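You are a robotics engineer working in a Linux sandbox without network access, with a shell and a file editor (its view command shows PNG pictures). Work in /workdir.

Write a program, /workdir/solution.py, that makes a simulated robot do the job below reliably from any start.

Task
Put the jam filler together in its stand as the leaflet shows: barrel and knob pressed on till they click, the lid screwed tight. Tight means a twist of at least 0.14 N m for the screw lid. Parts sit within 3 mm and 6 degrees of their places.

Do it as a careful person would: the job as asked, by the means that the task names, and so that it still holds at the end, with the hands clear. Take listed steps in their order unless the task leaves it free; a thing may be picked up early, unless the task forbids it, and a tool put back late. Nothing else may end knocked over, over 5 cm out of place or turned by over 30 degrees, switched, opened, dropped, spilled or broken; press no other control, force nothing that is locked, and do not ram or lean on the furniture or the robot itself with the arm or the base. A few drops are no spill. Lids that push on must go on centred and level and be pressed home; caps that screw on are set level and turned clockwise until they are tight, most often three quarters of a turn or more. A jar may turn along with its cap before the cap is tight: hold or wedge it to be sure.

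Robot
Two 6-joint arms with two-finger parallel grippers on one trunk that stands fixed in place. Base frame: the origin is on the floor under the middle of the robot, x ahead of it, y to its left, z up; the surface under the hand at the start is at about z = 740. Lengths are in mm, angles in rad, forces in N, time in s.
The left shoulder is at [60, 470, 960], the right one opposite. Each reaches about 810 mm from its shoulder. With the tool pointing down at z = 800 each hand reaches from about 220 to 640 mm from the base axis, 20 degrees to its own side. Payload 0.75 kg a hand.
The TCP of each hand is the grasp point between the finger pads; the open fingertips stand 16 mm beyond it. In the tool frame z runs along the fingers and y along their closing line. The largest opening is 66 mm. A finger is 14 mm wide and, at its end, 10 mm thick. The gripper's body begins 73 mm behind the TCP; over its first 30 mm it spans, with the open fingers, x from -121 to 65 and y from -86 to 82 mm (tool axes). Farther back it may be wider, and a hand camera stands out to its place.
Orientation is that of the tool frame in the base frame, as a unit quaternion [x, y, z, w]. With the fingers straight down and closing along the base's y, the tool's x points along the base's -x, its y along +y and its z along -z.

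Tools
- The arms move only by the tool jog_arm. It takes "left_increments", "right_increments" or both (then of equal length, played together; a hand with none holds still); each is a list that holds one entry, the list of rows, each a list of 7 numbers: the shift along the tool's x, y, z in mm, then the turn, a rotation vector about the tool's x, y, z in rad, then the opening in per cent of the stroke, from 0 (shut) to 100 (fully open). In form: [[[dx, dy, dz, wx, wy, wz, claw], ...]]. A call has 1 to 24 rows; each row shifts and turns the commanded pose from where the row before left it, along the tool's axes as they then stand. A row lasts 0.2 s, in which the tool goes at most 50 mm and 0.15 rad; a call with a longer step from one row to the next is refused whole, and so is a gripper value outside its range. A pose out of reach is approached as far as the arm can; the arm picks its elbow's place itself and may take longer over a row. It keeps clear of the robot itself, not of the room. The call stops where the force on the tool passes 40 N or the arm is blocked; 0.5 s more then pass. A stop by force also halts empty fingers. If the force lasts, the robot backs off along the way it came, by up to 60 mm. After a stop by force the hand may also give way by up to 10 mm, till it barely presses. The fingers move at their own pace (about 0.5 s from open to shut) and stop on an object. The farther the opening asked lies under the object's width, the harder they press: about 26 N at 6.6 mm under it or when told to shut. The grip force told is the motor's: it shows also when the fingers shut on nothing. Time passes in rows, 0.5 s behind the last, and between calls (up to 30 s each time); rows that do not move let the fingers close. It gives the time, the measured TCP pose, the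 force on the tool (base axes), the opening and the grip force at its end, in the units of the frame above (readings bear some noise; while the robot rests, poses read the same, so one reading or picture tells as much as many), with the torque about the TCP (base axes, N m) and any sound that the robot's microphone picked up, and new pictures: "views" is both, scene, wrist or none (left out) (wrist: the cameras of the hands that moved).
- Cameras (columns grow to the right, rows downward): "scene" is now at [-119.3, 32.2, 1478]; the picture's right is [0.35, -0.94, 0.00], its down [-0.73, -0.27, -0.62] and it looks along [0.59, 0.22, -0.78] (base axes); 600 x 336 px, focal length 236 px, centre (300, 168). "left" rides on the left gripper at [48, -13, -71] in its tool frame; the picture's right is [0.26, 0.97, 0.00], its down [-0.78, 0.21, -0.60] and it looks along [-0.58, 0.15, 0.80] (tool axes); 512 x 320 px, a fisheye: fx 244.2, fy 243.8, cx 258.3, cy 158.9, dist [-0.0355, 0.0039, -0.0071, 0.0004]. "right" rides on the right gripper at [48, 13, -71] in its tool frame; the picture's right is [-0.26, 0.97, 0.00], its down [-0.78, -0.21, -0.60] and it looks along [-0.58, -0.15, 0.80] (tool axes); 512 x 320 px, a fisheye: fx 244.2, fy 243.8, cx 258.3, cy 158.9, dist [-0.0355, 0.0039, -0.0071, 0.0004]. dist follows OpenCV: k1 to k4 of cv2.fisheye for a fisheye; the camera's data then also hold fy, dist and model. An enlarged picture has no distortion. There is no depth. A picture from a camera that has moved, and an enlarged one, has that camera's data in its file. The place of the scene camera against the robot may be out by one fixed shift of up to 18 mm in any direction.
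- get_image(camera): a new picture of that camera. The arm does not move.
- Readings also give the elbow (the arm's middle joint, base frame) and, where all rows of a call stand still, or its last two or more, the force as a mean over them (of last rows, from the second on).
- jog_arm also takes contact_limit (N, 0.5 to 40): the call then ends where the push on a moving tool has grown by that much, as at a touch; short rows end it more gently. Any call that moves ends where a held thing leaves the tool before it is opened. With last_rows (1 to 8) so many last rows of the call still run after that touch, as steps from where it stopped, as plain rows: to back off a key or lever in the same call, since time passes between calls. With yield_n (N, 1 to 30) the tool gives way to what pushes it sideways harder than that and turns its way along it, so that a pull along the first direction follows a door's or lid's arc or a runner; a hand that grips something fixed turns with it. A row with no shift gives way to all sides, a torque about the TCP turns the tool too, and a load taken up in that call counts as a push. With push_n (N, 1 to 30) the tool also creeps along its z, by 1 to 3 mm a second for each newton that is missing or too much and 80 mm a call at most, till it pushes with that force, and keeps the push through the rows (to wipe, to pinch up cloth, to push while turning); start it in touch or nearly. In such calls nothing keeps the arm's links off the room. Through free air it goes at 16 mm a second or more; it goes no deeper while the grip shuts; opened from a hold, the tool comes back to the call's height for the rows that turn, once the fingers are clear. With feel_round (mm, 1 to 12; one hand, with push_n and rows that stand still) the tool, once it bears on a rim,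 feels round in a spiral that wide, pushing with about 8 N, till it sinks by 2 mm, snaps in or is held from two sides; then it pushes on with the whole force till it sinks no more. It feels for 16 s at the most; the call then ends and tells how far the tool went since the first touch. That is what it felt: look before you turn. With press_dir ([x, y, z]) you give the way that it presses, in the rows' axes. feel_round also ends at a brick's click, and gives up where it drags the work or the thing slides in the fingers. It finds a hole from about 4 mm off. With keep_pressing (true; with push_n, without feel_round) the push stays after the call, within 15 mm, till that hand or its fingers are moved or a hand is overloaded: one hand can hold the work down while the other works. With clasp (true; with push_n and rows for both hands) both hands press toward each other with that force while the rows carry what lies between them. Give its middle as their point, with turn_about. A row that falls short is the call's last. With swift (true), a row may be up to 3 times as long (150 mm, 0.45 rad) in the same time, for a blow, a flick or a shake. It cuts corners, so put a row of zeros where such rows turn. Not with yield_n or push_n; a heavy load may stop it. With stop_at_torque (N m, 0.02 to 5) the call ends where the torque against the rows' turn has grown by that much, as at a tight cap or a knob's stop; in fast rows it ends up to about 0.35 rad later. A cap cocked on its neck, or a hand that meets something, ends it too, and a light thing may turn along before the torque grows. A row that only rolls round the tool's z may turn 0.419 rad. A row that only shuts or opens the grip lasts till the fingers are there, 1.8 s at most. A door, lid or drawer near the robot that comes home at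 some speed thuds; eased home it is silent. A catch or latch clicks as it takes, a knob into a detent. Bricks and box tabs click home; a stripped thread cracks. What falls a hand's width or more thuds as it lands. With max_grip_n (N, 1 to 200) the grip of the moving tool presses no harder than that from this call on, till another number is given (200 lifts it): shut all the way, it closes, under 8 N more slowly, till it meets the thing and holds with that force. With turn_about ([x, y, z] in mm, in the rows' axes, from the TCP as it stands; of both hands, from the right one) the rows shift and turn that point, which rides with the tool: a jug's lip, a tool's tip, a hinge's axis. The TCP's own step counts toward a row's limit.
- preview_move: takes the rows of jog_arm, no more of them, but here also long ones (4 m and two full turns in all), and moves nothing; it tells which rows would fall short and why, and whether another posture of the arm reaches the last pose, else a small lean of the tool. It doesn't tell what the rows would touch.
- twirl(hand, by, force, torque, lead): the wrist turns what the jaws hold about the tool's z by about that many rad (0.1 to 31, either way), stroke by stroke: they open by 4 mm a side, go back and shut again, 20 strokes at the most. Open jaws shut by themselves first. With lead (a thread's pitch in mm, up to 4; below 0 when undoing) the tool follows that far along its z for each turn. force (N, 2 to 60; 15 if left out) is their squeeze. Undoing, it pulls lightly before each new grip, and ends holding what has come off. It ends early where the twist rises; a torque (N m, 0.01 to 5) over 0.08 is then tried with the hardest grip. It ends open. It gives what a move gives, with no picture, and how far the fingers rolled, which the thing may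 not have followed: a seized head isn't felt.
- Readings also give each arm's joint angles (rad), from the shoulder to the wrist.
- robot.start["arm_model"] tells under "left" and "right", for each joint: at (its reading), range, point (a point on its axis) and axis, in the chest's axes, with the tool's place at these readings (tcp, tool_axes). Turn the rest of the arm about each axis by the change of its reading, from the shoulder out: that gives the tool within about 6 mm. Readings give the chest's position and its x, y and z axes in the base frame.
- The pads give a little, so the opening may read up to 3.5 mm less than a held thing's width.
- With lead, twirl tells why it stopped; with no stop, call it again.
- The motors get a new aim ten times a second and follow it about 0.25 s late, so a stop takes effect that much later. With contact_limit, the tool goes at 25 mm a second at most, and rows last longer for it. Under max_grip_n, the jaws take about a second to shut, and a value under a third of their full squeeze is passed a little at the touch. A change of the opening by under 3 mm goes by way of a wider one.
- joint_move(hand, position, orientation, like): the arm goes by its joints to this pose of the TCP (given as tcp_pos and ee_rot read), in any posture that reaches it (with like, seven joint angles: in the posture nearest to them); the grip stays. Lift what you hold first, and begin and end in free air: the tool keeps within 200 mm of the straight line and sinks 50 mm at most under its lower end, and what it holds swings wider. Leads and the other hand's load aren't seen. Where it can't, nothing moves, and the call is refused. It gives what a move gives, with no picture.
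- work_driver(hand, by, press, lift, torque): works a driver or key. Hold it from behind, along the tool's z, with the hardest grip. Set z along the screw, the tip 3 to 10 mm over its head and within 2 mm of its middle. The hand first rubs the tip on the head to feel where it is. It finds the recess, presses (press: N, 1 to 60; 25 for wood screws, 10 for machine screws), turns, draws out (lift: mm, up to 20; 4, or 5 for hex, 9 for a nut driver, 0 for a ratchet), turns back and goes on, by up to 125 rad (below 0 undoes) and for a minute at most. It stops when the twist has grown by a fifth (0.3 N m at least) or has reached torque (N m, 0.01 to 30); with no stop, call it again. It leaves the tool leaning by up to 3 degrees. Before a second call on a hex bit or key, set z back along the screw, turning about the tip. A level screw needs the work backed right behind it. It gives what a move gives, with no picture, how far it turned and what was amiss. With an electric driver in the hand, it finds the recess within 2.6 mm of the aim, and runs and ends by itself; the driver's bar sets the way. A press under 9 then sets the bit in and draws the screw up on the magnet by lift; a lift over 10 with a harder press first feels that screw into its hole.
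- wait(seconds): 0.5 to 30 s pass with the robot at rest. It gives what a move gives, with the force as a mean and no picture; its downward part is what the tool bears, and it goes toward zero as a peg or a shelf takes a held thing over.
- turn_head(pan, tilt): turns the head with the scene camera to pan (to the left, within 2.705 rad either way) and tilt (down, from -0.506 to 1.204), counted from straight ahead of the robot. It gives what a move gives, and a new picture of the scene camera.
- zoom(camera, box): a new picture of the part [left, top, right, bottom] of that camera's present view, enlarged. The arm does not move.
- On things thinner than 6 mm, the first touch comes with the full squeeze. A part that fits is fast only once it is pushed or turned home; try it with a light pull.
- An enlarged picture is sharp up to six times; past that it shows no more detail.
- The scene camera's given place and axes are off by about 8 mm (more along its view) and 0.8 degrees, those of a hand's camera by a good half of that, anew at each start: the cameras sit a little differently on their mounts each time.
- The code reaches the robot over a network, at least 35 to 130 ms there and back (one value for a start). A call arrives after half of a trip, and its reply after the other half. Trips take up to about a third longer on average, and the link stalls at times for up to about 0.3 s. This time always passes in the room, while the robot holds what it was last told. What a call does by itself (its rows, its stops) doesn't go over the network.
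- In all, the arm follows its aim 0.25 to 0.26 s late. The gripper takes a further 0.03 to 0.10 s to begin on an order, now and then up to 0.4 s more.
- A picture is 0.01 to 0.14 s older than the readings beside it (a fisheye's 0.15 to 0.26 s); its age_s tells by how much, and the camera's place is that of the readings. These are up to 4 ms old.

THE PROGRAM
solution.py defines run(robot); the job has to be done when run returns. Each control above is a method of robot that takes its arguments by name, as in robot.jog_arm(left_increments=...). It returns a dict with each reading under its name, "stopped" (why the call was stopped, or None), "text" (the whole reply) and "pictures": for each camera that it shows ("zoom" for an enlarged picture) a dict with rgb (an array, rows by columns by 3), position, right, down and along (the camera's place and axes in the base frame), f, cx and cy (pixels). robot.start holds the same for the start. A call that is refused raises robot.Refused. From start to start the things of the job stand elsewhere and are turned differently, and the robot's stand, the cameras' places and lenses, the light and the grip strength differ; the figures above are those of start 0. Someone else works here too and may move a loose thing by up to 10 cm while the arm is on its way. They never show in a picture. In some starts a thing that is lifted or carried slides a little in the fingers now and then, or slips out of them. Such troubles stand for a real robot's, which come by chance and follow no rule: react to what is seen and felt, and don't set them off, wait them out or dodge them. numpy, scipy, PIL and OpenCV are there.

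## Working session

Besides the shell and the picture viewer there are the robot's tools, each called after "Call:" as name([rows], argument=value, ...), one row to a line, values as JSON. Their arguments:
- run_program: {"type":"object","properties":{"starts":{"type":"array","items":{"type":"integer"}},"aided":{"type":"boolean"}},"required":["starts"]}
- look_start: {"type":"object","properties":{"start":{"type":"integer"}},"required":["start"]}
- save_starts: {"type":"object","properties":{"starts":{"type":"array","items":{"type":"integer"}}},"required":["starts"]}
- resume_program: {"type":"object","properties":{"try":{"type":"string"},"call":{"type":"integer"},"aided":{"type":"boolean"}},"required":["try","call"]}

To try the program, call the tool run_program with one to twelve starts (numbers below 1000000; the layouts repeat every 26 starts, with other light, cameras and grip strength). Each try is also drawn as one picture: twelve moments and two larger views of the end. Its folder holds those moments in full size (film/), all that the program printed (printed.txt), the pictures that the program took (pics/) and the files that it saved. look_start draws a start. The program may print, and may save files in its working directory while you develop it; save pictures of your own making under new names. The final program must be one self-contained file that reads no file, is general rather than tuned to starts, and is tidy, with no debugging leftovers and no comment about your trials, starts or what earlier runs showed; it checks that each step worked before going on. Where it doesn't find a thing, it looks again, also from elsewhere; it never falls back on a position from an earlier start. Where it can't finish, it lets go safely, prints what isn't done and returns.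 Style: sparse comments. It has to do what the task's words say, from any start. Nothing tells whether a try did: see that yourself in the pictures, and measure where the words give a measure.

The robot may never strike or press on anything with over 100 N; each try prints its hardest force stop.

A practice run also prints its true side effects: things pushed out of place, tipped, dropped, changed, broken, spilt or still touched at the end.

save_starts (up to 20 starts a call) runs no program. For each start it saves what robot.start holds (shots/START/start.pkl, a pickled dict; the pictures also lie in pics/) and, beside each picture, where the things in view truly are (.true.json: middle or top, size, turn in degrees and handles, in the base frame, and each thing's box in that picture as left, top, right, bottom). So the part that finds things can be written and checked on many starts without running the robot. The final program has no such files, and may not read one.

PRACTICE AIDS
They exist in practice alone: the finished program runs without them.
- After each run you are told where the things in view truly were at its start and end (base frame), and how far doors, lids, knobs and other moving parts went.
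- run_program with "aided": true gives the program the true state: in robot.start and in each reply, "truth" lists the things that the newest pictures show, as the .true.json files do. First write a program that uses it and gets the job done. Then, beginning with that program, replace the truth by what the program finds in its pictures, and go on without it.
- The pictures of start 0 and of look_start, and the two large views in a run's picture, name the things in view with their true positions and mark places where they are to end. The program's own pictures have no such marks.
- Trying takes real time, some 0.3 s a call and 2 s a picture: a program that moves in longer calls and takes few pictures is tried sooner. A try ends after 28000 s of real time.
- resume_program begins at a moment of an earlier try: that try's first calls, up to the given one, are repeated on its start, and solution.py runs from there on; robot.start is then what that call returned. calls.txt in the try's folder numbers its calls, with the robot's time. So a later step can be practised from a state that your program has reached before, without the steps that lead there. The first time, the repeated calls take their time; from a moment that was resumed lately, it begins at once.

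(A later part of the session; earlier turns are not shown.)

```bash
cd /workdir; cat src/35_things.py src/40_kinematics.py
```

```text
# ---------------------------------------------------------------- things

def leaning(tilts, count):
    """Turns by each tilt, towards that many sides."""
    return [rot(bearing(a) * tilt) for tilt in tilts for a in np.arange(count) * 2 * np.pi / count]


class Thing:
    """Something on the counter: its shape, colour, the height of its coloured middle, and its pose if known."""

    def __init__(self, name, shape, colour=None, heart=0.0):
        self.name, self.shape, self.colour, self.heart = name, shape, colour, Z * heart
        self.pose, self.glimpse, self.doubted = None, None, []
        self.core = self.heart[None]

    def attitudes(self):
        yield [rot(Z * a) for a in deg(np.arange(0, 360, 12))]


class Part(Thing):
    """A round part.

    tilts: those at which it comes to rest; it is laid down at the first, or tipped into that from one of tipping.
    seat: its height in the stand; it first meets the rest by entry higher, and stands less than proud higher
    before it is home. grips: (height, width), the first for fitting it, with the hand leaning within leans.
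    pusher: the opening with which the fingertips bear on its top. skew: how far askew it can be taken when it lies.
    """

    def __init__(self, name, shape, colour, heart, tilts, seat, entry, proud, grips, leans, pusher,
                 tipping=(), skew=0, clicks=False):
        super().__init__(name, shape, colour, heart)
        self.lying, self.tilts, self.tipping = deg(tilts[0]), deg(tilts), deg(tipping)
        self.seat, self.entry, self.proud = seat, entry, proud
        self.grips, self.leans, self.pusher, self.skew, self.clicks = grips, deg(leans), pusher, deg(skew), clicks
        self.rims, self.clicked = shape.rims(), False
        self.core = np.c_[self.rims[::5, :2] / 2, self.rims[::5, 2].clip(5, shape.height - 5)]

    def attitudes(self):
        """Sets of likely turns, the likeliest first."""
        count = 12 if self.shape.height < 30 else 60
        yield [np.eye(3)]
        yield leaning(self.tilts, count) + [rot(X * np.pi)]
        yield leaning(deg([30, 50, 90, 110, 150]), min(count, 24))

    def righted(self, view, T, others=()):
        """Of two poses with the same outline, the right one: the barrel has a band; a collar has no top."""
        flipped = T @ pose(Z * self.shape.height, rot(X * np.pi))
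        if self.shape is BARREL:
            log("  band", band(view, T, others), band(view, flipped, others), level=2)  # DBG
            as_before = 0 if self.pose is None else T[:3, 2] @ self.pose[:3, 2]
            return flipped if band(view, flipped, others) > band(view, T, others) + 0.025 * as_before else T
        return flipped if self.shape is COLLAR and T[2, 2] < 0 else T

    @property
    def tilt(self):
        return angle(self.pose[:3, 2], Z)


def band(view, T, others):
    """How plainly a barrel so posed shows the edge of its cream band."""
    eye = apply(inv(T), view.eye)
    side = np.array([23 * bearing(a) for a in np.arctan2(eye[1], eye[0]) + deg(np.arange(-60, 61, 5))])
    points = apply(T, side + np.outer((71.5, 70.5, 69.5, 66.5, 65.5, 64.5), Z)[:, None])
    pixels = view.project(points)
    shown = ((pixels > 0) & (pixels < view.size - 1)).all((0, 2))
    for shape, at in others:
        shown &= ~shape.hides(apply(inv(at), points[0]), apply(inv(at), view.eye))
    if shown.sum() < 5:
        return 0.06
    colours = view.sample(view.log, pixels)[:, shown]
    step = np.median(colours[:3].mean(0) - colours[3:].mean(0), 0)
    return step @ (1.03, 0.03, -0.97) + 0.4 * abs(step.mean())


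COLOURS = {
    "wood": lambda r, g, b: (r > 1.22 * b) & (r < 2.2 * b) & (g > 0.7 * r) & (g < r),
    "dark": lambda r, g, b: (np.maximum(r, b) < 0.62) & (b < 1.45 * g) & (r < 1.25 * b),
    "red": lambda r, g, b: (r > 2 * g) & (r > 2 * b) & (r > 0.4),
    "yellow": lambda r, g, b: (g > 2.4 * b) & (g > 0.6 * r) & (r > 0.5),
    "blue": lambda r, g, b: (b > 1.8 * r) & (b > 1.3 * g) & (g > 1.25 * r),
    "white": lambda r, g, b: np.minimum(np.minimum(r, g), b) > 1.17,
}


class Counter:
    """What is known of the counter, and how to find things on it in a picture."""

    def __init__(self):
        self.leaflet = Thing("leaflet", LEAFLET)
        self.board = Thing("board", BOARD, "wood", 9)
        self.stand = Thing("stand", STAND, "dark", 12)
        self.nozzle = Part("nozzle", NOZZLE, None, 55, [70, 129], seat=23, entry=22, proud=9,
                           grips=[(69, 52), (17, 7)], leans=(15, 45), pusher=26, tipping=[98])
        self.barrel = Part("barrel", BARREL, None, 40, [90], seat=95, entry=10, proud=8.5,
                           grips=[(62, 46), (40, 46), (18, 46)], leans=(5, 25), pusher=31, skew=20, clicks=True)
        self.piston = Part("piston", PISTON, "blue", 8, [99, 86, 110], seat=105, entry=70, proud=6,
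                           grips=[(86, 9.8), (55, 9.8), (32, 9.8)], leans=(5, 25), pusher=0, skew=36)
        self.lid = Part("lid", LID, "white", 14, [90, 15, 30, 45], seat=163, entry=41, proud=10.5,
                        grips=[(11, 54), (15, 54)], leans=(5, 35), pusher=30)
        self.collar = Part("collar", COLLAR, "yellow", 7, [90, 15, 30, 45], seat=185, entry=33, proud=8,
                           grips=[(9.5, 28), (12.5, 28)], leans=(5, 35), pusher=17)
        self.knob = Part("knob", KNOB, "red", 18, [63, 15, 30, 45, 90], seat=207, entry=11, proud=8.5,
                         grips=[(18, 38), (7, 24)], leans=(15, 35), pusher=8, tipping=[82], clicks=True)
        self.parts = [self.nozzle, self.barrel, self.piston, self.lid, self.collar, self.knob]
        self.built = []
        self.edge = None

    def placed(self, without=()):
        return [t for t in [self.leaflet, self.board, self.stand] + self.parts
                if t.pose is not None and t not in without]

    def bodies(self, without=()):
        return [(t.shape, t.pose) for t in self.placed(without)]

    def clearance(self, balls, without=()):
        """The least gap from balls (x, y, z, radius along the last axis) to any thing but the board's plank."""
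        points = balls[..., :3]
        bodies = self.bodies([self.board, *without]) + [(CUP, self.board.pose @ CUP_PLACE), (PLATFORM, pose())]
        return (np.min([shape.gap(apply(inv(T), points)) for shape, T in bodies], 0) - balls[..., 3]).min(-1)

    def seat(self, part):
        """Where the part belongs."""
        return pose(apply(self.stand.pose, Z * part.seat))

    @property
    def top(self):
        return max([85] + [part.seat + part.shape.height for part in self.built])

    def assembly(self, with_stand=True):
        """What is built so far as one shape, in the stand's frame."""
        return Group([(STAND, pose())] * with_stand + [(p.shape, pose(Z * p.seat)) for p in self.built], Z * (self.top - 35))

    def is_mounted(self, part):
        """Whether the part sits on the assembly, though perhaps not yet home."""
        if part.pose is None:
            return False
        off = apply(inv(self.seat(part)) @ part.pose, part.shape.centre) - part.shape.centre
        return norm(off[:2]) < 7 and -6 < off[2] < 13 and part.tilt < deg(12)

    def set_stand(self, T):
        """Takes the stand, and what is in it, to be there and level."""
        self.stand.pose = upright(T @ pose(Z * (self.top - 35)), TABLE)
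        for part in self.built:
            part.pose = self.seat(part)

    def inland(self, points):
        """How far these points are from the counter's front edge."""
        return points[..., 0] - np.polyval(self.edge, points[..., 1])

    def ground(self, points, margin=0.0):
        """The height of the counter, the board or the stand's foot under these points."""
        height = np.full(points.shape[:-1], TABLE)
        for thing, middle, half, rise in ((self.board, (0, 0), (95, 130), 9), (self.stand, (0, 12.3), (60, 67.5), 12.4)):
            if thing.pose is not None:
                local = abs(apply(inv(thing.pose), points)[..., :2] - middle)
                height[(local < np.add(half, margin)).all(-1)] = TABLE + rise
        return height

    def hover(self, thing, T):
        """How high the thing would be over what bears it."""
        if not isinstance(thing, Part):
            return T[2, 3] - TABLE
        points = apply(T, thing.rims)
        heights = points[:, 2] - self.ground(points) + 1000 * (self.inland(points) < 0)
        return heights.min() % 1000 if heights.min() > 500 else heights.min()

    def rocked(self, part, T, tilt):
        """The pose brought to that tilt, and down on what bears it."""
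        T = turned(T, rot(unit(np.cross(Z, T[:3, 2])) * (tilt - angle(T[:3, 2], Z))), apply(T, part.heart))
        return shifted(T, -Z * self.hover(part, T))

    def grounded(self, thing, T, eye):
        """The pose moved along the line of sight till it rests."""
        ray = unit(apply(T, thing.shape.centre) - eye)
        for _ in range(2):
            T = shifted(T, ray * self.hover(thing, T) / -ray[2])
        return T

    def is_free(self, thing, T, eye):
        """Whether the thing could be there, given the others, and be seen past the leaflet."""
        centre = apply(T, thing.heart)
        core = np.maximum(np.vstack([centre, apply(T, thing.core)]), (-np.inf, -np.inf, TABLE + 13))
        if self.leaflet.pose is not None:
            near, far = apply(inv(self.leaflet.pose), eye), apply(inv(self.leaflet.pose), core)
            crossing = near[1] + (far[:, 1] - near[1]) * near[0] / (near[0] - far[:, 0])
            if ((far[:, 0] > 0) & (abs(crossing) < 212)).mean() > 0.75:
                return False
        return self.inland(centre) > -25 and all(t.shape.gap(apply(inv(t.pose), core)).min() > 0 for t in self.placed([thing]))


class Overview:
    """A picture of the counter, with its colours measured against the counter's own."""

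    CELL = 2.0
    CORNER = np.array([190.0, -430.0])
    GRID = np.stack(np.meshgrid(np.arange(190, 840, CELL), np.arange(-430, 620, CELL), indexing="ij"), -1)

    def __init__(self, view, counter, screens=(), before=None):
        self.view, self.counter, self.screens, self.before = view, counter, list(screens), before
        middle = np.s_[80:220, 40:460]
        colours = self.plan(view.rgb, TABLE)[middle]
        bare = (colours.sum(2) > 0) & (counter.ground(np.insert(self.GRID[middle], 2, TABLE, -1), 10) == TABLE)
        self.colours = view.rgb / (np.median(colours[bare], 0) if bare.any() else view.rgb.mean((0, 1)))

    def plan(self, image, height, view=None):
        """The image as seen from above, if all it shows lay at that height."""
        return self.view.sample(image, (view or self.view).project(np.insert(self.GRID, 2, height, -1)))

    def front_edge(self):
        grey = cv2.blur(self.plan(self.colours, TABLE).max(2), (9, 1))
        drop = np.minimum(grey[2:] - grey[:-2], 0.25)
        beyond = cv2.blur(np.minimum(grey, 1), (1, 15), anchor=(0, 14))[:-2]
        columns = np.arange(80, 480, 4)
        score = (drop * (beyond < 0.75))[:, columns]
        y = self.GRID[0, columns, 1]
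        lines = [(slope, x) for slope in np.arange(-0.15, 0.15, 0.005) for x in range(225, 400, 2)]
        rows = np.array([(slope * y + x - self.CORNER[0]) / self.CELL - 0.5 for slope, x in lines]).astype(int)
        return lines[score[rows.clip(0), np.arange(len(y))].mean(1).argmax()]

    def unexplained(self, without):
        """The share of the picture in which no known thing but these shows."""
        mask = np.ones(self.view.size[::-1], np.float32)
        for shape, T in self.counter.bodies(without):
            pixels = self.view.outline(shape, T, 5.0, margin=1000)[1]
            if len(pixels) > 2:
                cv2.fillConvexPoly(mask, cv2.convexHull(np.int32(pixels)), 0)
        return mask

    def busy_places(self, thing):
        """A grid of places, each with a search radius, near which edges crowd that belong to nothing known."""
        xx, _, yy = cv2.split(self.view.slopes(1.0)[0])
        edges = self.plan((xx + yy > FAINT ** 2) * self.unexplained([self.counter.board]), TABLE + 25)
        crowded = cv2.blur(edges * (self.counter.inland(self.GRID) > 0), (19, 19)) > 0.12
        busy = cv2.dilate(np.uint8(crowded), np.ones((55, 55), np.uint8))[10:290:45, 35::45].ravel()
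        grid = np.insert(self.GRID[10:290:45, 35::45].reshape(-1, 2), 2, TABLE + 4 + min(thing.heart[2], 25), -1)
        return [(p, 62) for p in grid[busy > 0] if self.counter.inland(p) > -45]

    def coloured_places(self, thing):
        """Places, each with a search radius, where the thing's colour shows."""
        height = TABLE + 4 + min(thing.heart[2], 25)
        mask = COLOURS[thing.colour](*cv2.split(self.plan(self.colours, height)))
        mask = np.uint8(mask & (self.counter.inland(self.GRID) > (0 if thing.colour == "dark" else -20)))
        large = not isinstance(thing, Part)
        mask = cv2.morphologyEx(mask, cv2.MORPH_OPEN, np.ones((13, 13) if large else (2, 2)))
        if thing.colour == "wood":
            mask = cv2.morphologyEx(mask, cv2.MORPH_CLOSE, np.ones((41, 41)))
        _, _, stats, centres = cv2.connectedComponentsWithStats(mask)
        places = [np.append(self.CORNER + centres[i, ::-1] * self.CELL, height)
                  for i in np.argsort(-stats[:, 4]) if i and stats[i, 4] > (600 if large else 12)]
        places = [p for p in places if self.counter.is_free(thing, pose(p - thing.heart), self.view.eye)]
        return [(p, 45 if large else 18) for p in places[:4]]

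    def changed_places(self):
        """Places, each with a search radius, where edges show that were not in the picture before."""
        def strength(view, reach):
            xx, _, yy = cv2.split(view.slopes(1.0)[0])
            return self.plan(cv2.dilate(np.sqrt(xx + yy), np.ones((reach, reach))), height, view)

        counter, height = self.counter, TABLE + 20
        now, then = strength(self.view, 3), strength(self.before, 7)
        fresh = (now > 1.5 * then + 0.006) & (then > 0) & (counter.inland(self.GRID) > -25)
        share, places = cv2.blur(fresh * self.plan(self.unexplained([counter.board, counter.stand]), height), (21, 21)), []
        while share.max() > 0.04 and len(places) < 8:
            log("  change", self.GRID.reshape(-1, 2)[share.argmax()], f"{share.max():.2f}", level=2)  # DBG
            spot = self.GRID.reshape(-1, 2)[share.argmax()]
            share[np.linalg.norm(self.GRID - spot, axis=2) < 50] = 0
            places.append((np.append(spot, height), 45))
        return places

    def find_leaflet(self):
        T = self.counter.leaflet.pose
        if T is not None:
            return self.view.find(LEAFLET, upright(T, TABLE), 18, slack=((15, 15, 2), (0.005, 0.02, 0.05)))[0]
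        guesses = [pose((x, y, TABLE), rot(Z * a)) for x in (620, 680) for y in (-40, 40, 120)
                   for a in deg(np.arange(-12, 13, 3))]
        return self.best(self.counter.leaflet, [(T, 55) for T in guesses], 4, anywhere=True)[0]

    def best(self, thing, guesses, keep, anywhere=False):
        """Sweeps round each guess, fits the most promising and gives the best pose with its quality."""
        view, counter, shape = self.view, self.counter, thing.shape
        large = not isinstance(thing, Part)
        peaks = []
        for T, radius in guesses:
            centre = apply(T, shape.centre)
            scale, pixel = view.scale(centre), view.project(centre)
            if (abs(pixel - view.size / 2) > view.size / 2 + radius * scale).any():
                continue
            score, shifts = view.sweep(shape, T, radius * scale, max(2, round(scale * (2.5 if large else 1.2))))
            for value, shift in summits(score, shifts, 2):
                ray = view.ray(pixel + shift)
                peaks.append((value, shifted(T, view.eye + ray * (centre[2] - view.eye[2]) / ray[2] - centre)))
        others = self.screens + ([] if large else counter.bodies([thing]))
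        found, tried = [], []
        for _, T in sorted(peaks, key=lambda peak: -peak[0]):
            marks = apply(T, shape.centre + 20 * (np.eye(3) if large else np.outer((0, 1), Z)))
            if all(abs(marks - other).max() > 3.5 for other in tried) and (anywhere or counter.is_free(thing, T, view.eye)):
                tried.append(marks)
                slack = (15, (0.02, 0.02, 0.1)) if large else (10, 0.02 if T[2, 2] > 0.99 else 0.15)
                for spread in (6, 3, 1.5) if large else (1.5,):
                    T, quality = view.fit(shape, T, others, spread, slack)
                shown = len(view.outline(shape, T, 3.0, others)[0]) / max(1, len(view.outline(shape, T, 3.0, margin=1000)[0]))
                rest = T if anywhere else counter.grounded(thing, T, view.eye)
                doubts = sum(norm(apply(rest, shape.centre) - place) < 15 for place in thing.doubted)
                doubts += not (anywhere or counter.is_free(thing, rest, view.eye))
                found.append((T, quality * min(1, shown / 0.6) - 0.2 * doubts))
                if len(found) == keep:
                    break
        return better(*found)

    def find_at(self, thing, places, enough):
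        best = (None, 0.0)
        for rank, attitudes in enumerate(thing.attitudes()):
            guesses = [(self.counter.grounded(thing, pose(p - R @ thing.heart, R), self.view.eye), radius)
                       for p, radius in places for R in attitudes]
            T, quality = self.best(thing, guesses, 6 + 6 * rank)
            if quality > best[1] + 0.03 * rank:
                best = (T, quality)
            if best[1] > enough:
                break
        return best

    def find(self, thing, hints=()):
        """The thing's pose on the counter and how well it matches. Colour, hints and edges tell where to look."""
        best = self.best(thing, [(thing.pose, 15)], 2) if thing.pose is not None else (None, 0.0)
        if thing.colour and best[1] < 0.65:
            best = better(best, self.find_at(thing, self.coloured_places(thing), 0.85))
        if thing.colour in ("red", "yellow", "blue"):
            return best
        if best[1] < 0.65:
            best = better(best, self.find_at(thing, hints, 0.7))
        if best[1] < (0.55 if thing.colour else 0.65):
            other = self.find_at(thing, self.busy_places(thing), 0.7 if thing.colour else 0.62)
            best = other if other[1] > max(best[1] + 0.05, 0.5 * bool(thing.colour)) else best
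        return best

    def find_perched(self, part):
        """The part's pose somewhere on top of the assembly, and how well it matches."""
        seat, others = self.counter.seat(part), self.screens + self.counter.bodies([part])
        T, quality = self.view.find(part.shape, shifted(seat, 3 * Z), 6, others, slack=(2, 0.03))
        if quality > 0.55:
            return shifted(seat, 2 * Z), quality
        rises = np.linspace(part.entry / 2, max(part.entry, self.counter.top - part.seat), 3)
        guesses = [(shifted(turned(seat, R, apply(seat, part.heart)), Z * rise), 16)
                   for rise in rises for R in [np.eye(3)] + leaning(deg([12, 26]), 8)]
        T, quality = self.best(part, guesses, 6, anywhere=True)
        return T, quality - 0.1


# ---------------------------------------------------------------- kinematics

JOINT_AXES = (Z, Y, Y, Z, Y, Z)
LINKS = [pose(p) for p in ((0, 0, 0), (60, 0, 300), (0, 0, 300), (0, 0, 0), (0, 0, 0), (0, 0, 199.7))]
LOWEST = np.array([-2.9, -1.7, 0.42, -2.95, 0.25, -2.95])
HIGHEST = np.array([2.9, 1.15, 2.8, 2.95, 1.85, 2.95])


def chain(shoulder, q):
    """The frames of the six joints, then the tool's."""
    T, frames = pose(shoulder), []
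    for axis, link, value in zip(JOINT_AXES, LINKS, q):
        frames.append(T @ pose(R=rot(axis * value)))
        T = frames[-1] @ link
    return frames + [T]


def jacobian(shoulder, q):
    """Shift and turn of the tool for each joint's turn."""
    *frames, tool = chain(shoulder, q)
    axes = np.array([T[:3, :3] @ a for T, a in zip(frames, JOINT_AXES)])
    return np.c_[np.cross(axes, tool[:3, 3] - [T[:3, 3] for T in frames]), axes].T


def inverse(shoulder, T):
    """Joint angles for one or many tool poses, with the wrist bent down; out of reach the arm is straight."""
    upper, kink, fore = np.hypot(60, 300), np.arctan2(60, 300), 300
    x, y, z = np.moveaxis(T[..., :3, 3] - 199.7 * T[..., :3, 2] - shoulder, -1, 0)
    yaw, out = np.arctan2(y, x), np.hypot(x, y)
    bend = np.arccos(np.clip((out ** 2 + z ** 2 - upper ** 2 - fore ** 2) / (2 * upper * fore), -1, 1))
    lean = np.arctan2(out, z) - np.arctan2(fore * np.sin(bend), upper + fore * np.cos(bend))
    forearm = Rotation.from_euler("ZY", np.stack([yaw, lean + bend], -1).reshape(-1, 2)).inv().as_matrix()
    M = forearm.reshape(yaw.shape + (3, 3)) @ T[..., :3, :3]
    return np.stack([yaw, lean - kink, bend + kink, np.arctan2(M[..., 1, 2], M[..., 0, 2]),
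                     np.arccos(np.clip(M[..., 2, 2], -1, 1)), np.arctan2(M[..., 2, 1], -M[..., 2, 0])], -1)


def margin(q):
    """How far the joints keep within their ranges."""
    return np.minimum(q - LOWEST, HIGHEST - q).min(-1)


def tool_axes(heading, pitch):
    """Fingers down, leaning by pitch towards the heading, closing across it."""
    return rot(Z * heading) @ rot(Y * (np.pi - pitch))
```

```bash
cd /workdir; cat src/50_arm.py src/60_planner.py
```

```text
# ---------------------------------------------------------------- one arm

WIDEST = 66.0
STIFFNESS = np.array([150e3, 230e3, 230e3, 100e3, 150e3, 50e3])


class Stopped(Trouble):
    """The robot ended a move by itself."""


class Arm:
    """Moves one arm by its readings, allowing for the slack of its joints and for their zero offsets."""

    def __init__(self, robot, side):
        self.robot, self.side = robot, side
        start = robot.start
        self.shoulder = np.add(start["chest position"], start["arm_model"][side]["point"][1])
        self.signs = np.array([-1, 1, 1, -1, 1, -1]) if side == "left" else np.ones(6)
        self.offsets, self.bias, self.way = np.zeros((3, 6))
        self.claw, self.heard = 100.0, ""
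        self.read(start)
        self.command = self.q.copy()

    def read(self, reply):
        q = np.array(reply[f"{self.side}_joint angles"])[[0, 1, 3, 4, 5, 6]] * self.signs
        rounding = reply[f"{self.side}_tcp_pos"] - self.tool(q)[:3, 3]
        self.q = q + np.linalg.pinv(jacobian(self.shoulder, q)[:3]) @ rounding
        self.force = np.array(reply[f"{self.side}_contact_force"])
        self.torque = np.array(reply[f"{self.side}_wrist_torque"])
        self.opening = reply[f"{self.side}_opening"]
        self.heard += str(reply.get("heard", ""))
        self.reply = reply  # DBG
        if reply.get("heard"): log("HEARD", reply["heard"])  # DBG

    def tool(self, q):
        return chain(self.shoulder, q)[-1]

    @property
    def hand(self):
        return self.tool(self.q + self.offsets)

    def joints(self, T):
        return inverse(self.shoulder, T) - self.offsets

    def is_near(self, thing):
        return norm((self.hand - thing.pose)[:2, 3]) < 130

    def lag(self, q, way):
        """Reading minus command, for joints that last turned that way."""
        out = norm((chain(self.shoulder, q)[4][:3, 3] - self.shoulder)[:2])
        rising = np.array([-2.3, 0.045 * out - 15, -2, -2.5, -1, -2])
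        falling = np.array([2.7, 0.1 * out - 2, 10, 1, 5, 3])
        return (rising * (1 + way) + falling * (1 - way)) / 2000

    def check(self, reply):
        self.read(reply)
        if reply["stopped"]:
            self.command, (self.bias, self.way) = self.q - self.lag(self.q, 0), np.zeros((2, 6))
            raise Stopped(f"the {self.side} arm was stopped ({reply['stopped']})")

    def go(self, q):
        """Goes by the joints, which also ties the command to a known pose again."""
        self.way, self.bias = np.sign(q - self.q), np.zeros(6)
        goal = q - self.lag(q, self.way)
        for command in np.linspace(self.command, goal, int(abs(goal - self.command).max() / 1.7) + 2)[1:]:
            T = self.tool(command)
            try:
                reply = self.robot.joint_move(hand=self.side, position=T[:3, 3].tolist(),
                                              orientation=Rotation.from_matrix(T[:3, :3]).as_quat().tolist(),
                                              like=np.insert(command * self.signs, 2, 0).tolist())
            except self.robot.Refused:
                log("NOTE refused", self.command, command)  # DBG
                self.jog([command])
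            else:
                self.command = command
                self.check(reply)

    def jog(self, commands):
        """Runs through these joint commands."""
        rows = []
        for command in commands:
            for parts in range(1, 60):
                poses = [self.tool(q) for q in np.linspace(self.command, command, parts + 1)]
                steps = [np.r_[T[:3, 3], rotvec(T)] for T in (inv(A) @ B for A, B in zip(poses, poses[1:]))]
                if abs(command - self.command).max() < parts and all(norm(s[:3]) < 48 and norm(s[3:]) < 0.148 for s in steps):
                    break
            rows += [[*step.tolist(), self.claw] for step in steps]
            self.command = command
        for i in range(0, len(rows), 24):
            self.check(self.robot.jog_arm(**{f"{self.side}_increments": [rows[i:i + 24]]}))

    def grip(self, opening):
        self.claw = float(min(100, opening / WIDEST * 100))
        self.jog([self.command])

    def follow(self, path):
        """Passes through these joint readings."""
        at, commands = self.q, []
        for q in path:
            self.way = np.where(abs(q - at) > 0.001, np.sign(q - at), 0.6 * self.way)
            commands.append(q - self.lag(q, self.way) - self.bias)
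            at = q
        self.before, self.wanted = self.q, at
        self.jog(commands)

    def learn(self):
        """Takes note of how far the joints fell short of a move in free air."""
        moved = abs(self.q - self.before) > 0.001
        self.bias += np.where(moved, 0.7, 0.5) * (abs(self.way) == 1) * (self.q - self.wanted)
        self.bias = self.bias.clip(-0.03, 0.03)

    def line(self, goal, stride=20):
        start = self.hand
        step = inv(start) @ goal
        count = int(max(norm(step[:3, 3]) / stride, norm(rotvec(step)) / 0.1)) + 1
        path = np.array([self.joints(blend(start, goal, (i + 1) / count)) for i in range(count)])
        if abs(np.diff(np.vstack([self.q, path]), axis=0)).max() > 0.6 or margin(path).min() < -0.12:
            raise Trouble(f"the {self.side} arm cannot follow a straight way")
        self.follow(path)
        self.learn()

    def settle(self, goal, point=(0, 0, 0), closely=0.6):
        """Brings this point of the hand to where the goal has it; the last bit by the wrist, which has least slack."""
        for within in closely * (np.arange(12) / 3).clip(1):
            hand = self.hand
            miss, turn = apply(goal, point) - apply(hand, point), rotvec(goal @ inv(hand))
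            log("  settle", miss, np.degrees(turn), level=2)  # DBG
            if self.force[2] > 8 and miss[2] < 0:
                break
            if abs(miss[2]) > 0.8 + 2 * within or norm(miss[:2]) > 2.5 + within or norm(turn) > deg(0.9 + 0.6 * within):
                path = [self.joints(goal)]
            elif norm(miss[:2]) > within:
                J = jacobian(self.shoulder, self.q + self.offsets)
                J[:3] += np.cross(J[3:].T, hand[:3, :3] @ point).T
                weights = np.array([1, 1, 0.3, 30, 30, 30])
                A = np.vstack([J * weights[:, None], np.diag([400, 400, 400, 20, 20, 20])])
                move = np.linalg.lstsq(A, np.r_[np.r_[miss, turn] * weights, np.zeros(6)], rcond=None)[0]
                path = [self.q + move]
            else:
                break
            self.follow(path)
            self.learn()
        if norm(apply(goal, point) - apply(self.hand, point)) > 6:
            raise Trouble(f"the {self.side} hand does not get to its place")

    def lower(self, goal, beyond, way=-Z):
        """Goes along the way towards the goal in short steps till it touches. Gives how far short it ends."""
        def short():
            return (goal[:3, 3] - self.hand[:3, 3]) @ way

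        aim = short()
        while aim > -beyond:
            before = short()
            aim -= 2 if aim < 12 else 3.5
            self.follow([self.joints(shifted(goal, -way * aim))])
            log(f"  lower {aim:.1f} {short():.1f}", (self.hand - goal)[:2, 3], self.force, self.reply.get("heard", ""), level=2)  # DBG
            if self.force[2] > (4.5 if before - short() < 0.8 else 7.5):
                break
            self.learn()
        log(f"  lowered to {short():.1f}", (self.hand - goal)[:2, 3], self.force)  # DBG
        return short()

    def press(self, goal, force):
        """Bears down with about that force, the hand staying over the goal."""
        hand = self.hand
        q = self.joints(pose((*goal[:2, 3], hand[2, 3]), goal[:3, :3]))
        give = -jacobian(self.shoulder, q + self.offsets)[2] * force / STIFFNESS
        self.way = np.sign(q + give - self.q)
        self.jog([q + give - self.lag(q, self.way) - self.bias])
        log(f"  press {force} {(self.hand - goal)[2, 3]:.1f}", (self.hand - goal)[:2, 3], self.force, f"{self.q[5]:.2f} {self.torque[2]:.2f}", self.reply.get("heard", ""))  # DBG


class Hand(Arm):
    """An arm with its camera, and the part that it holds."""

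    def __init__(self, robot, side):
        super().__init__(robot, side)
        self.fisheye = {k: v for k, v in robot.start["pictures"][side].items() if k != "rgb"}
        self.lens = inv(self.hand) @ camera_pose(self.fisheye)
        self.mount, self.gauged = pose(), 0.0
        self.part, self.held, self.grasp, self.mishaps = None, None, None, 0
        self.sightings = []

    def pixels(self, points, hand):
        """Where the points show in the fisheye picture with the hand at that pose."""
        x, y, z = np.moveaxis(apply(inv(hand @ self.mount @ self.lens), points), -1, 0)
        c, out = self.fisheye, np.hypot(x, y) + 1e-9
        a = np.arctan2(out, z).clip(0, 1.4)
        a *= np.polyval([*c["dist"][::-1], 1], a * a) / out
        return np.stack([c["cx"] + c["f"] * a * x, c["cy"] + c["fy"] * a * y], -1)

    def look(self, points):
        """An enlarged picture that takes in these points as far as it can."""
        pixels = self.pixels(np.vstack(points), self.hand).clip(0, (512, 320))
        half = int(np.clip(np.ptp(pixels, axis=0).max() / 2 + 4, 50, 160))
        corner = np.clip((pixels.min(0) + pixels.max(0)) / 2 - half, 0, np.array([512, 320]) - 2 * half).astype(int)
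        self.read(self.robot.wait(seconds=0.5))
        picture = self.robot.zoom(camera=self.side, box=[*corner.tolist(), *(corner + 2 * half).tolist()])["pictures"]["zoom"]
        return View(picture, self.hand @ self.mount @ inv(self.tool(self.q)) @ camera_pose(picture))

    def screens(self, hand=None, with_part=True):
        """What the hand brings into its own pictures."""
        hand = self.hand if hand is None else hand
        carried = [(self.part.shape, hand @ self.held)] if self.part and with_part else []
        return [(fingers(self.opening), hand)] + carried

    def gauge(self):
        """Finds the fingertips in the picture, and so how the camera sits on the hand."""
        self.grip(30)
        shape = fingertips(self.opening)
        view = self.look([cloud(apply(self.hand, (3, 0, 3)), 30)])
        view = View(dict(view.picture, rgb=np.maximum(view.rgb, 0.55 * np.percentile(view.rgb, 75))), view.camera)
        T, quality = view.find(shape, self.hand, 9, slack=(8, 0.002))
        log("gauge", self.side, f"{quality:.2f}", (inv(self.mount) @ inv(self.hand) @ T)[:3, 3]); shot(view, [(shape, T)], f"gauge {quality:.2f}")  # DBG
        if quality > max(self.gauged, 0.5):
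            self.mount, self.gauged = inv(T) @ self.hand @ self.mount, quality
        self.grip(WIDEST)

    @property
    def width(self):
        return self.part.grips[self.grasp[0]][1]

    @property
    def has_lost(self):
        return self.part is not None and not -6 < self.opening - self.width < 4

    def feel_load(self):
        if self.has_lost:
            raise Trouble(f"the {self.part.name} is not properly between the fingers")

    def balls(self, hands, opening):
        """Gripper and forearm as balls, for one or many poses of the hand."""
        local = hand_balls(opening)
        points = np.einsum("...ij,bj->...bi", hands[..., :3, :3], local[:, :3]) + hands[..., None, :3, 3]
        yaw, lean, bend = np.moveaxis(inverse(self.shoulder, hands)[..., :3], -1, 0)
        slope = lean + bend
        forearm = np.stack([np.cos(yaw) * np.sin(slope), np.sin(yaw) * np.sin(slope), np.cos(slope)], -1)
        points = np.concatenate([points, points[..., -1:, :] - forearm[..., None, :] * np.arange(50, 301, 50)[:, None]], -2)
        radii = np.broadcast_to(np.r_[local[:, 3], [42] * 6][:, None], points.shape[:-1] + (1,))
        return np.concatenate([points, radii], -1)


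# ---------------------------------------------------------------- planning

PINCH = np.array([2.0, 0.0, 10.0])
STANDOFF = 55.0
LEANS = deg(np.arange(-180, 180, 10))
GRASPS = np.array([[pose(R=tool_axes(spin, lean)) @ pose(-PINCH) for spin in deg(np.arange(0, 360, 10))]
                   for lean in LEANS])


def spread(width):
    """How far the fingers open to take something this wide."""
    return min(WIDEST, width + 24)


def moved(hands, shifts):
    hands = hands.copy()
    hands[..., :3, 3] += shifts
    return hands


class Planner:
    """Chooses grasps, places to put a part down on the way, and routes."""

    def __init__(self, counter, arms):
        self.counter, self.arms = counter, arms
        self.failed = []

    def room(self, arm, hands, opening, part=None):
        """The least gap round hand and forearm, leaving out that part. The fingers may come near the ground."""
        balls = arm.balls(hands, opening)
        floor = balls[..., 2] - balls[..., 3] - self.counter.ground(balls[..., :3], 6)
        floor[..., :10] = 8 + 5 * floor[..., :10]
        return np.minimum(floor.min(-1), self.counter.clearance(balls, [part]))

    def options(self, arm, part, T, fitting=False, skew=0.0):
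        """For each grip and lean: the cost of the best way round the part to hold it at T, and that hand pose.
        With skew the fingers come at it askew, and turn it as they shut.
        """
        T = levelled(T)
        hands = np.array([pose(apply(T, Z * height), rot(Z * skew) @ T[:3, :3]) @ GRASPS for height, _ in part.grips])
        allowed = (hands[..., 2, 2] < -0.3) & (abs(hands[..., 2, 1]) < 0.55)
        if fitting:
            allowed[1:] = False
            allowed[:, (LEANS < part.leans[0]) | (LEANS > part.leans[1])] = False
        costs = np.full(allowed.shape, np.inf)
        for i, (_, width) in enumerate(part.grips):
            if not len(at := hands[i][allowed[i]]):
                continue
            stations = np.array([at, moved(at, -STANDOFF * at[:, :3, 2]), moved(at, Z * (part.entry + 30 if fitting else 40))])
            q = inverse(arm.shoulder, stations) - arm.offsets
            free = margin(q).min(0)
            good = (free > -0.05) & (np.ptp(q, axis=0).max(-1) < 0.8)
            if not good.any():
                continue
            at, q, stations = at[good], q[0, good], stations[:, good]
            room = self.room(arm, stations[:2], spread(width), part).min(0)
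            body = arm.balls(at, spread(width))[:, 10:]
            room = np.minimum(room, 8 + (part.shape.gap(apply(inv(T), body[..., :3])) - body[..., 3]).min(-1))
            cost = (4 * (1 - room / 25).clip(0) ** 2 + 2 * (1 - free[good] / 0.4).clip(0) ** 2 + 0.3 * q[:, 3] ** 2
                    + 0.05 * q[:, 5] ** 2 + 20 * at[:, 2, 1] ** 2 + 2 * (1 + at[:, 2, 2]) + 2 * at[:, 2, 0].clip(0) + 0.3 * i)
            cost += sum(2.5 * (np.einsum("nij,ij->n", at[:, :3, :3], R) > 2.85) for R in self.failed)
            strain = np.maximum(3 - room, 100 * (0.04 - free[good]))
            cost += (strain > 0) * (10 + 2 * strain)
            costs[(i, *np.array(np.nonzero(allowed[i]))[:, good])] = np.where(room > -4, cost, np.inf)
        if fitting:
            costs += 6 * (LEANS - part.leans.mean())[:, None] ** 2
        best = costs.argmin(2)[..., None]
        return np.take_along_axis(costs, best, 2)[..., 0], np.take_along_axis(hands, best[..., None, None], 2)[:, :, 0]

    def spots(self, part, R, count):
        """Free, even places within both arms' reach where the part could rest turned so."""
        counter = self.counter
        grid = np.array([(x, y, TABLE) for x in range(290, 600, 12) for y in range(-180, 240, 12)])
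        body = (part.rims[::4] - part.shape.centre) @ R.T
        body[:, 2] -= body[:, 2].min()
        points = grid[:, None] + body
        grid[:, 2] = counter.ground(points, 10).max(1)
        even = (counter.ground(points, -10).min(1) == grid[:, 2]) & (counter.inland(points).min(1) > 20)
        grid = grid[even]
        room = counter.clearance(np.insert(grid[:, None] + body, 3, 0, -1), [part])
        far = np.max([np.linalg.norm((grid - arm.shoulder)[:, :2], axis=1) for arm in self.arms], 0)
        score = np.where(room > 10, room.clip(0, 55) - 0.3 * far.clip(570) + 0.3 * counter.inland(grid).clip(0, 110), -np.inf)
        for _ in range(count):
            if np.isfinite(score).any():
                spot = grid[score.argmax()]
                score[np.linalg.norm(grid - spot, axis=1) < 45] = -np.inf
                T = pose(spot - R @ part.shape.centre, R)
                yield shifted(T, -Z * counter.hover(part, T)), 0.02 * max(0, 45 - room[(grid == spot).all(1)][0])

    def rests(self, part):
        """Poses in which the part could rest on the counter, each with a cost."""
        upright = [] if part is self.counter.nozzle else list(self.spots(part, np.eye(3), 10))
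        return upright + [(T, cost + (2 if part.shape.height > 30 else 8) + 0.5 * np.cos(a) ** 2) for a in deg(np.arange(0, 360, 20))
                          for T, cost in self.spots(part, rot(bearing(a) * part.lying), 3)]

    def plan(self, part, aside=False):
        """The first move of the cheapest way into the stand: arm, grasp, hand poses at both ends, and the part's
        pose if the move ends on the counter. With aside, it does so in any case.
        """
        def table(T, fitting=False, skew=0.0):
            found = [self.options(arm, part, T, fitting, skew) for arm in self.arms]
            return np.array([f[0] for f in found]), np.array([f[1] for f in found])

        def total(end):
            return start[0] + end[1][0] + end[2]

        seat = table(self.counter.seat(part), True)
        ends = [(None, seat, 0.0)]
        start = table(part.pose) if part.pose is not None else (np.full_like(seat[0], np.inf), seat[1])
        if part.pose is not None and part.skew and abs(part.pose[2, 2]) < 0.5:
            for skew in part.skew * np.array([-1, -0.5, 0.5, 1]):
                costs, hands = table(part.pose, skew=skew)
                better = (costs := costs + 4 + 6 * abs(skew)) < start[0]
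                start[0][better], start[1][better] = costs[better], hands[better]
        for i, arm in enumerate(self.arms):
            if arm.part is part:
                start[0][(i, *arm.grasp)] = 0
        if aside or total(ends[0]).min() > 5:
            rests = [(T, table(T), cost + 3) for T, cost in self.rests(part)]
            costs = np.array([seat[0]] + [r[1][0] for r in rests]).reshape(len(rests) + 1, -1)
            links = np.array([(row + costs).min(1) for row in costs])
            onward = np.r_[0, np.full(len(rests), np.inf)]
            for _ in range(3):
                onward[1:] = (links[1:] + onward).min(1) + [r[2] for r in rests]
            ends = ends[aside:] + [(T, found, min(cost, 50) if aside else cost) for (T, found, _), cost in zip(rests, onward[1:])]
            if min((total(end).min() for end in ends), default=np.inf) > 15:
                tipped = [(self.counter.rocked(part, T, tilt), cost + 1) for T, _, cost in ends for tilt in part.tipping
                          if T is not None and T[2, 2] < 0.9 and np.isfinite(cost)]
                ends += [(T, table(T), cost) for T, cost in tipped]
        end = min(ends, key=lambda end: total(end).min(), default=None)
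        if end is None or np.isinf(total(end).min()):
            raise Trouble(f"no hand can bring the {part.name} to the stand")
        best = np.unravel_index(total(end).argmin(), start[0].shape)
        log(f"plan {part.name}: {self.arms[best[0]].side} grip {best[1]} lean {np.degrees(LEANS[best[2]]):.0f} cost {start[0][best]:.1f}+{end[1][0][best]:.1f}+{end[2]:.1f}", None if end[0] is None else (end[0][:3, 3], end[0][:3, 2]))  # DBG
        return self.arms[best[0]], best[1:], start[1][best], end[1][1][best], end[0]

    def approach(self, part):
        """The arm and the hand pose that best get at the part in its seat."""
        found = [(arm, *self.options(arm, part, self.counter.seat(part), True)) for arm in self.arms]
        arm, costs, hands = min(found, key=lambda f: f[1].min() - 2 * f[0].is_near(self.counter.stand))
        if not np.isfinite(costs.min()):
            raise Trouble("no hand reaches the stand")
        return arm, hands[0, costs[0].argmin()]

    def stroke(self, top):
        """An arm, the point of its hand to set on this spot, and hand poses for a long clockwise turn about it."""
        turns = np.arange(27, -28, -1) / 10
        for pitch in deg([0, 4, 8, 13, 20, 28]):
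            point = np.array([min(5.5, 25 * pitch), 0, 16])
            for arm in sorted(self.arms, key=lambda arm: not arm.is_near(self.counter.stand)):
                heading = np.arctan2(*(top - arm.shoulder)[1::-1])
                hands = np.array([pose(top, tool_axes(heading + turn, pitch)) @ pose(-point) for turn in turns])
                good = (margin(arm.joints(moved(hands, Z * 9))) > 0.03) & (self.counter.clearance(arm.balls(hands, 36)[:, 10:]) > 10)
                span = np.minimum(np.cumprod(good[27::-1]).sum(), np.cumprod(good[27:]).sum()) - 1
                if span >= (12 if pitch < 0.3 else 6):
                    log(f"stroke {arm.side} pitch {np.degrees(pitch):.0f} span {span}")  # DBG
                    return arm, point, hands[27 - span:28 + span]
        raise Trouble("no hand can turn the lid")

    def gaps(self, arm, hands):
        """The least gap round the hand and its load at each of these poses."""
        room = self.room(arm, hands, arm.opening, arm.part)
        if arm.part:
            points = np.array([apply(hand @ arm.held, arm.part.rims[::3]) for hand in hands])
            floor = (points[..., 2] - self.counter.ground(points)).min(1)
            room = np.min([room, floor, self.counter.clearance(np.insert(points, 3, 2, -1), [arm.part])], 0)
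        return room

    def route(self, arm, goal):
        """Joint readings to pass on the way to the goal, lifted as far as is needed to keep clear."""
        def above(T, height):
            return np.clip(arm.joints(shifted(T, Z * height)), LOWEST + 0.01, HIGHEST - 0.01)

        best = (-np.inf, None)
        lifts = (0, 40, 90, 150, 220)
        for first, last in sorted(((a, b) for a in lifts for b in lifts), key=sum):
            route = [above(arm.hand, first)] * (first > 0) + [above(goal, last)] * (last > 0) + [arm.joints(goal)]
            path = np.vstack([np.linspace(a, b, int(abs(b - a).max() / 0.04) + 2) for a, b in zip([arm.q] + route, route)])
            hands = np.array([arm.tool(q + arm.offsets) for q in path])
            room = self.gaps(arm, hands)
            leeway = [room[i] - 3 + 0.25 * np.linalg.norm(hands[:, :3, 3] - hands[i, :3, 3], axis=1) for i in (0, -1)]
            spare = (room - np.minimum(np.minimum(*leeway), 35)).min()
            if spare >= 0:
                return route
            best = max(best, (spare, route), key=lambda b: b[0])
        log("  tight route", best[0])  # DBG
        if best[0] < -25:
            raise Trouble(f"the {arm.side} arm finds no clear way")
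        return best[1]
```

```bash
cd /workdir; cat src/70_workplace.py
```

```text
# ---------------------------------------------------------------- moving about and looking

class Workplace:
    """Both arms, the head camera and what they know of the counter."""

    def __init__(self, robot):
        self.robot = robot
        self.arms = [Hand(robot, "right"), Hand(robot, "left")]
        self.counter = Counter()
        self.planner = Planner(self.counter, self.arms)
        self.head = pose()
        self.scene, self.in_work, self.first_pictures, self.changes = None, None, {}, []

    def berth(self, arm):
        """Where the hand waits, out of the head's view of the counter; with a load, over the counter."""
        side = np.sign(arm.shoulder[1])
        if arm.part:
            return pose((450, 170 * side, 1045), tool_axes(-0.65 * side, 0.4))
        return pose((290, 540 * side, 1080), tool_axes(0.3 * side, 0))

    def move(self, arm, goal):
        for q in self.planner.route(arm, goal):
            arm.go(q)
            arm.feel_load()

    def travel(self, arm, goal):
        for other in self.arms:
            if other is not arm:
                self.park(other)
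        self.move(arm, goal)

    def is_parked(self, arm):
        return norm((arm.hand - self.berth(arm))[:3, 3]) < 60

    def park(self, arm):
        if self.is_parked(arm):
            return
        if self.counter.stand.pose is None:
            arm.go(arm.joints(self.berth(arm)))
        else:
            self.move(arm, self.berth(arm))

    def turn_head(self, pan):
        self.scene = View(self.robot.turn_head(pan=pan, tilt=0.88)["pictures"]["scene"])

    def head_view(self, points, columns=1, rows=1):
        """The head's picture of these points, pieced together from enlarged tiles."""
        pixels = self.scene.project(apply(inv(self.head), points))
        grid, tile = np.array([columns, rows]), np.array([25, 14])
        tile *= int(np.clip(np.ceil((np.ptp(pixels, axis=0) / (grid * tile)).max()), 4, 24 // columns))
        corner = np.clip((pixels.min(0) + pixels.max(0) - grid * tile) / 2, 0, self.scene.size - grid * tile).astype(int)
        tiles = [[self.robot.zoom(camera="scene", box=np.r_[corner + tile * (i, j), corner + tile * (i + 1, j + 1)].tolist())
                  ["pictures"]["zoom"] for i in range(columns)] for j in range(rows)]
        rgb = np.vstack([np.hstack([t["rgb"] for t in row]) for row in tiles])
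        return View(dict(tiles[0][0], rgb=rgb), self.head @ camera_pose(tiles[0][0]))

    def map_counter(self):
        """Finds the counter's edge, the leaflet, the board and the stand. Gives the picture in which it did."""
        counter = self.counter
        known = [part.pose for part in counter.parts]
        for pan in (0.05, 0.3, -0.2):
            self.turn_head(pan)
            view = self.head_view([(x, y, z) for x, z in ((230, TABLE), (720, 850)) for y in (-380, 570)], 3, 2)
            first = self.first_pictures.setdefault(pan, view.picture)
            overview = Overview(view, counter, before=View(first, self.head @ camera_pose(first)))
            if counter.edge is None:
                counter.edge = overview.front_edge()
            counter.leaflet.pose = overview.find_leaflet()
            for part in counter.parts:
                part.pose = None
            found = []
            for thing in (counter.board, counter.stand):
                T, quality = overview.find(thing)
                log("survey", thing.name, f"{quality:.2f}", None if T is None else T[:3, 3])  # DBG
                if quality > 0.33:
                    found.append(thing)
                    thing.pose = counter.grounded(thing, T, view.eye)
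                    thing.glimpse = apply(inv(self.head), [view.eye, apply(T, thing.shape.centre)])
            if len(found) == 2:
                counter.set_stand(counter.stand.pose)
                return overview
        for part, T in zip(counter.parts, known):
            part.pose = T
        raise Trouble("the stand or the board is not to be seen")

    def locate(self, part, overview, hints):
        """The part's pose on the counter as that picture has it, if it shows; and how well it matches."""
        T, quality = overview.find(part, hints)
        T = self.counter.grounded(part, part.righted(overview.view, T), overview.view.eye) if quality > 0.5 else None
        log("survey", part.name, f"{quality:.2f}", None if T is None else (apply(T, part.shape.centre), round(np.degrees(angle(T[:3, 2], Z)))))  # DBG
        return T, quality

    def survey(self):
        """Finds all loose things anew with the head camera."""
        counter = self.counter
        for arm in sorted(self.arms, key=lambda arm: arm.part is not None):
            self.park(arm)
        overview = self.map_counter()
        for part in (counter.knob, counter.collar, counter.piston, counter.lid, counter.nozzle, counter.barrel):
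            if part not in counter.built and all(arm.part is not part for arm in self.arms):
                part.pose, quality = self.locate(part, overview, overview.changed_places())
                if part is self.in_work:
                    T, match = overview.find_perched(part)
                    log("  on the stand?", f"{match:.2f}", None if T is None else T[:3, 3])  # DBG
                    if match > max(quality - 0.15, 0.54):
                        part.pose = T
        self.changes = [spot for spot, _ in overview.changed_places()]
        shot(overview.view, counter.bodies(), "survey")  # DBG

    def seek(self, part):
        """Looks with the hands' cameras: where the head saw something new, behind the stand, then all over."""
        def openness(arm, hand):
            points, eye = cloud(spot + 20 * Z, 35), apply(hand, arm.lens[:3, 3])
            hidden = [shape.hides(apply(inv(T), points), apply(inv(T), eye)) for shape, T in self.counter.bodies()]
            return -np.any(hidden, 0).sum() - norm(arm.shoulder - spot) / 100

        near = self.changes[:4] + [self.counter.stand.pose[:3, 3] + (70, -40, 20)]
        grid = [np.array([x, y, TABLE]) for x, y in itertools.product((350, 560), (-330, -90, 150, 390))]
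        part.doubted, best = [], (None, 0.0)
        for spot, distance in [(spot, 270) for spot in near] + [(spot, 380) for spot in grid]:
            if stations := [(arm, T) for arm in self.arms for T in self.vantages(arm, spot, distance)]:
                arm, T = max(stations, key=lambda station: openness(*station))
                arm.grip(WIDEST)
                self.travel(arm, T)
                view = arm.look([cloud(spot, 1.3 * distance - 230)])
                log("SEEK", part.name, arm.side, spot)  # DBG
                best = better(best, self.locate(part, Overview(view, self.counter, arm.screens()), [(spot, 60)]))
                shot(view, self.counter.bodies() + [(part.shape, best[0])] * (best[0] is not None), "seek", arm.screens())  # DBG
                if best[1] > 0.62:
                    break
        part.pose = best[0]
        if part.pose is None:
            raise Trouble(f"the {part.name} is not to be seen")

    def vantages(self, arm, centre, distance):
        """Hand poses, turned in different ways, whose camera sees this point from that distance."""
        heading = np.arctan2(*(centre - arm.shoulder)[1::-1])
        camera = arm.lens[:3, 3] + distance * np.array([-0.34, 0, 0.94])
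        for turn, pitch, roll in deg([(0, 12, 0), (30, 28, -45), (-30, 28, 45), (0, 38, 0), (0, 20, 70), (0, 20, -70), (0, 25, 0)]):
            R = tool_axes(heading + turn, pitch) @ rot(Z * roll)
            T = pose(centre - R @ camera, R)
            if margin(arm.joints(T)) > 0.05 and self.planner.room(arm, T, WIDEST) > 45:
                yield T

    def calibrate(self):
        """Finds the joint offsets of both arms. Starts over if the sightings disagree, as when a mark was moved."""
        right, left = self.arms
        for tolerated in (15, 30, np.inf):
            right.sightings, left.sightings = [], []
            with suppress(Trouble, self.robot.Refused):
                self.survey()
                if (self.circle(right, self.counter.stand, 260) and self.circle(left, self.counter.board, 330)
                        and self.adjust() < tolerated):
                    return
        raise Trouble("the hands' cameras cannot make out the stand and the board")

    def circle(self, arm, thing, distance):
        """Sights a thing that lies level from three sides, if it can."""
        for T in list(self.vantages(arm, apply(thing.pose, thing.shape.centre), distance))[:5]:
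            self.travel(arm, T)
            if arm.gauged < 0.88:
                arm.gauge()
            known = len(arm.sightings) > 0
            others = arm.screens() + self.counter.bodies([thing, self.counter.board, self.counter.leaflet]) * known
            view = arm.look([cloud(apply(thing.pose, thing.shape.centre), 0.8 * thing.shape.reach + (10 if known else 35))])
            seen, quality = view.search(thing.shape, thing.pose, 30 if known else 60, deg(3 if known else 6), others)
            log("calibrate", arm.side, f"{quality:.2f}", (seen - thing.pose)[:3, 3], np.degrees(rotvec(seen @ inv(thing.pose))))  # DBG
            shot(view, [(thing.shape, seen)], f"calibrate {quality:.2f}", arm.screens(), (thing.pose, arm.q, arm.offsets, arm.mount))  # DBG
            if quality > 0.5:
                arm.sightings.append((thing, arm.q, inv(arm.hand @ arm.mount) @ seen))
                self.adjust()
            if len(arm.sightings) in (0, 3):
                break
        return len(arm.sightings) == 3

    def adjust(self):
        """Fits the joint offsets and the head camera's pose to all sightings of stand and board. Gives the misfit."""
        counter = self.counter
        marks = [counter.stand, counter.board]
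        eye = counter.stand.glimpse[0]

        def unpack(x):
            poses = {t: pose((*p[:2], TABLE), rot(Z * p[2])) for t, p in zip(marks, x[18:].reshape(2, 3))}
            return x[:12].reshape(2, 6), shifted(turned(pose(), rot(x[15:18]), eye), x[12:15]), poses

        def misfit(x):
            offsets, head, poses = unpack(x)
            out = [(offsets / deg([1, 1, 1, 3, 3, 3])).ravel(), x[12:15] / 12, x[15:18] / deg(0.6), (x - start)[20::3] / deg(1.5)]
            for thing in marks:
                origin, point = apply(head, thing.glimpse)
                out.append(np.cross(apply(poses[thing], thing.shape.centre) - point, unit(point - origin)) / 3)
            for arm, offset in zip(self.arms, offsets):
                for thing, q, within in arm.sightings:
                    error = inv(poses[thing]) @ arm.tool(q + offset) @ arm.mount @ within
                    out += [(apply(error, thing.shape.centre) - thing.shape.centre) / 2, rotvec(error) / deg(0.4)]
            return np.concatenate(out)

        start = np.r_[np.zeros(18), np.ravel([(*t.pose[:2, 3], np.arctan2(t.pose[1, 0], t.pose[0, 0])) for t in marks])]
        result = least_squares(misfit, start, x_scale="jac", loss="soft_l1", f_scale=2)
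        offsets, head, poses = unpack(result.x)
        for arm, offset in zip(self.arms, offsets):
            arm.offsets = offset
        change, self.head = head @ inv(self.head), head
        for thing in counter.placed():
            thing.pose = poses[thing] if thing in marks else counter.grounded(thing, change @ thing.pose, apply(head, eye))
        log("adjust", np.degrees(offsets).ravel(), result.x[12:15], np.degrees(result.x[15:18]), f"cost {result.cost:.1f}")  # DBG
        return result.cost
```

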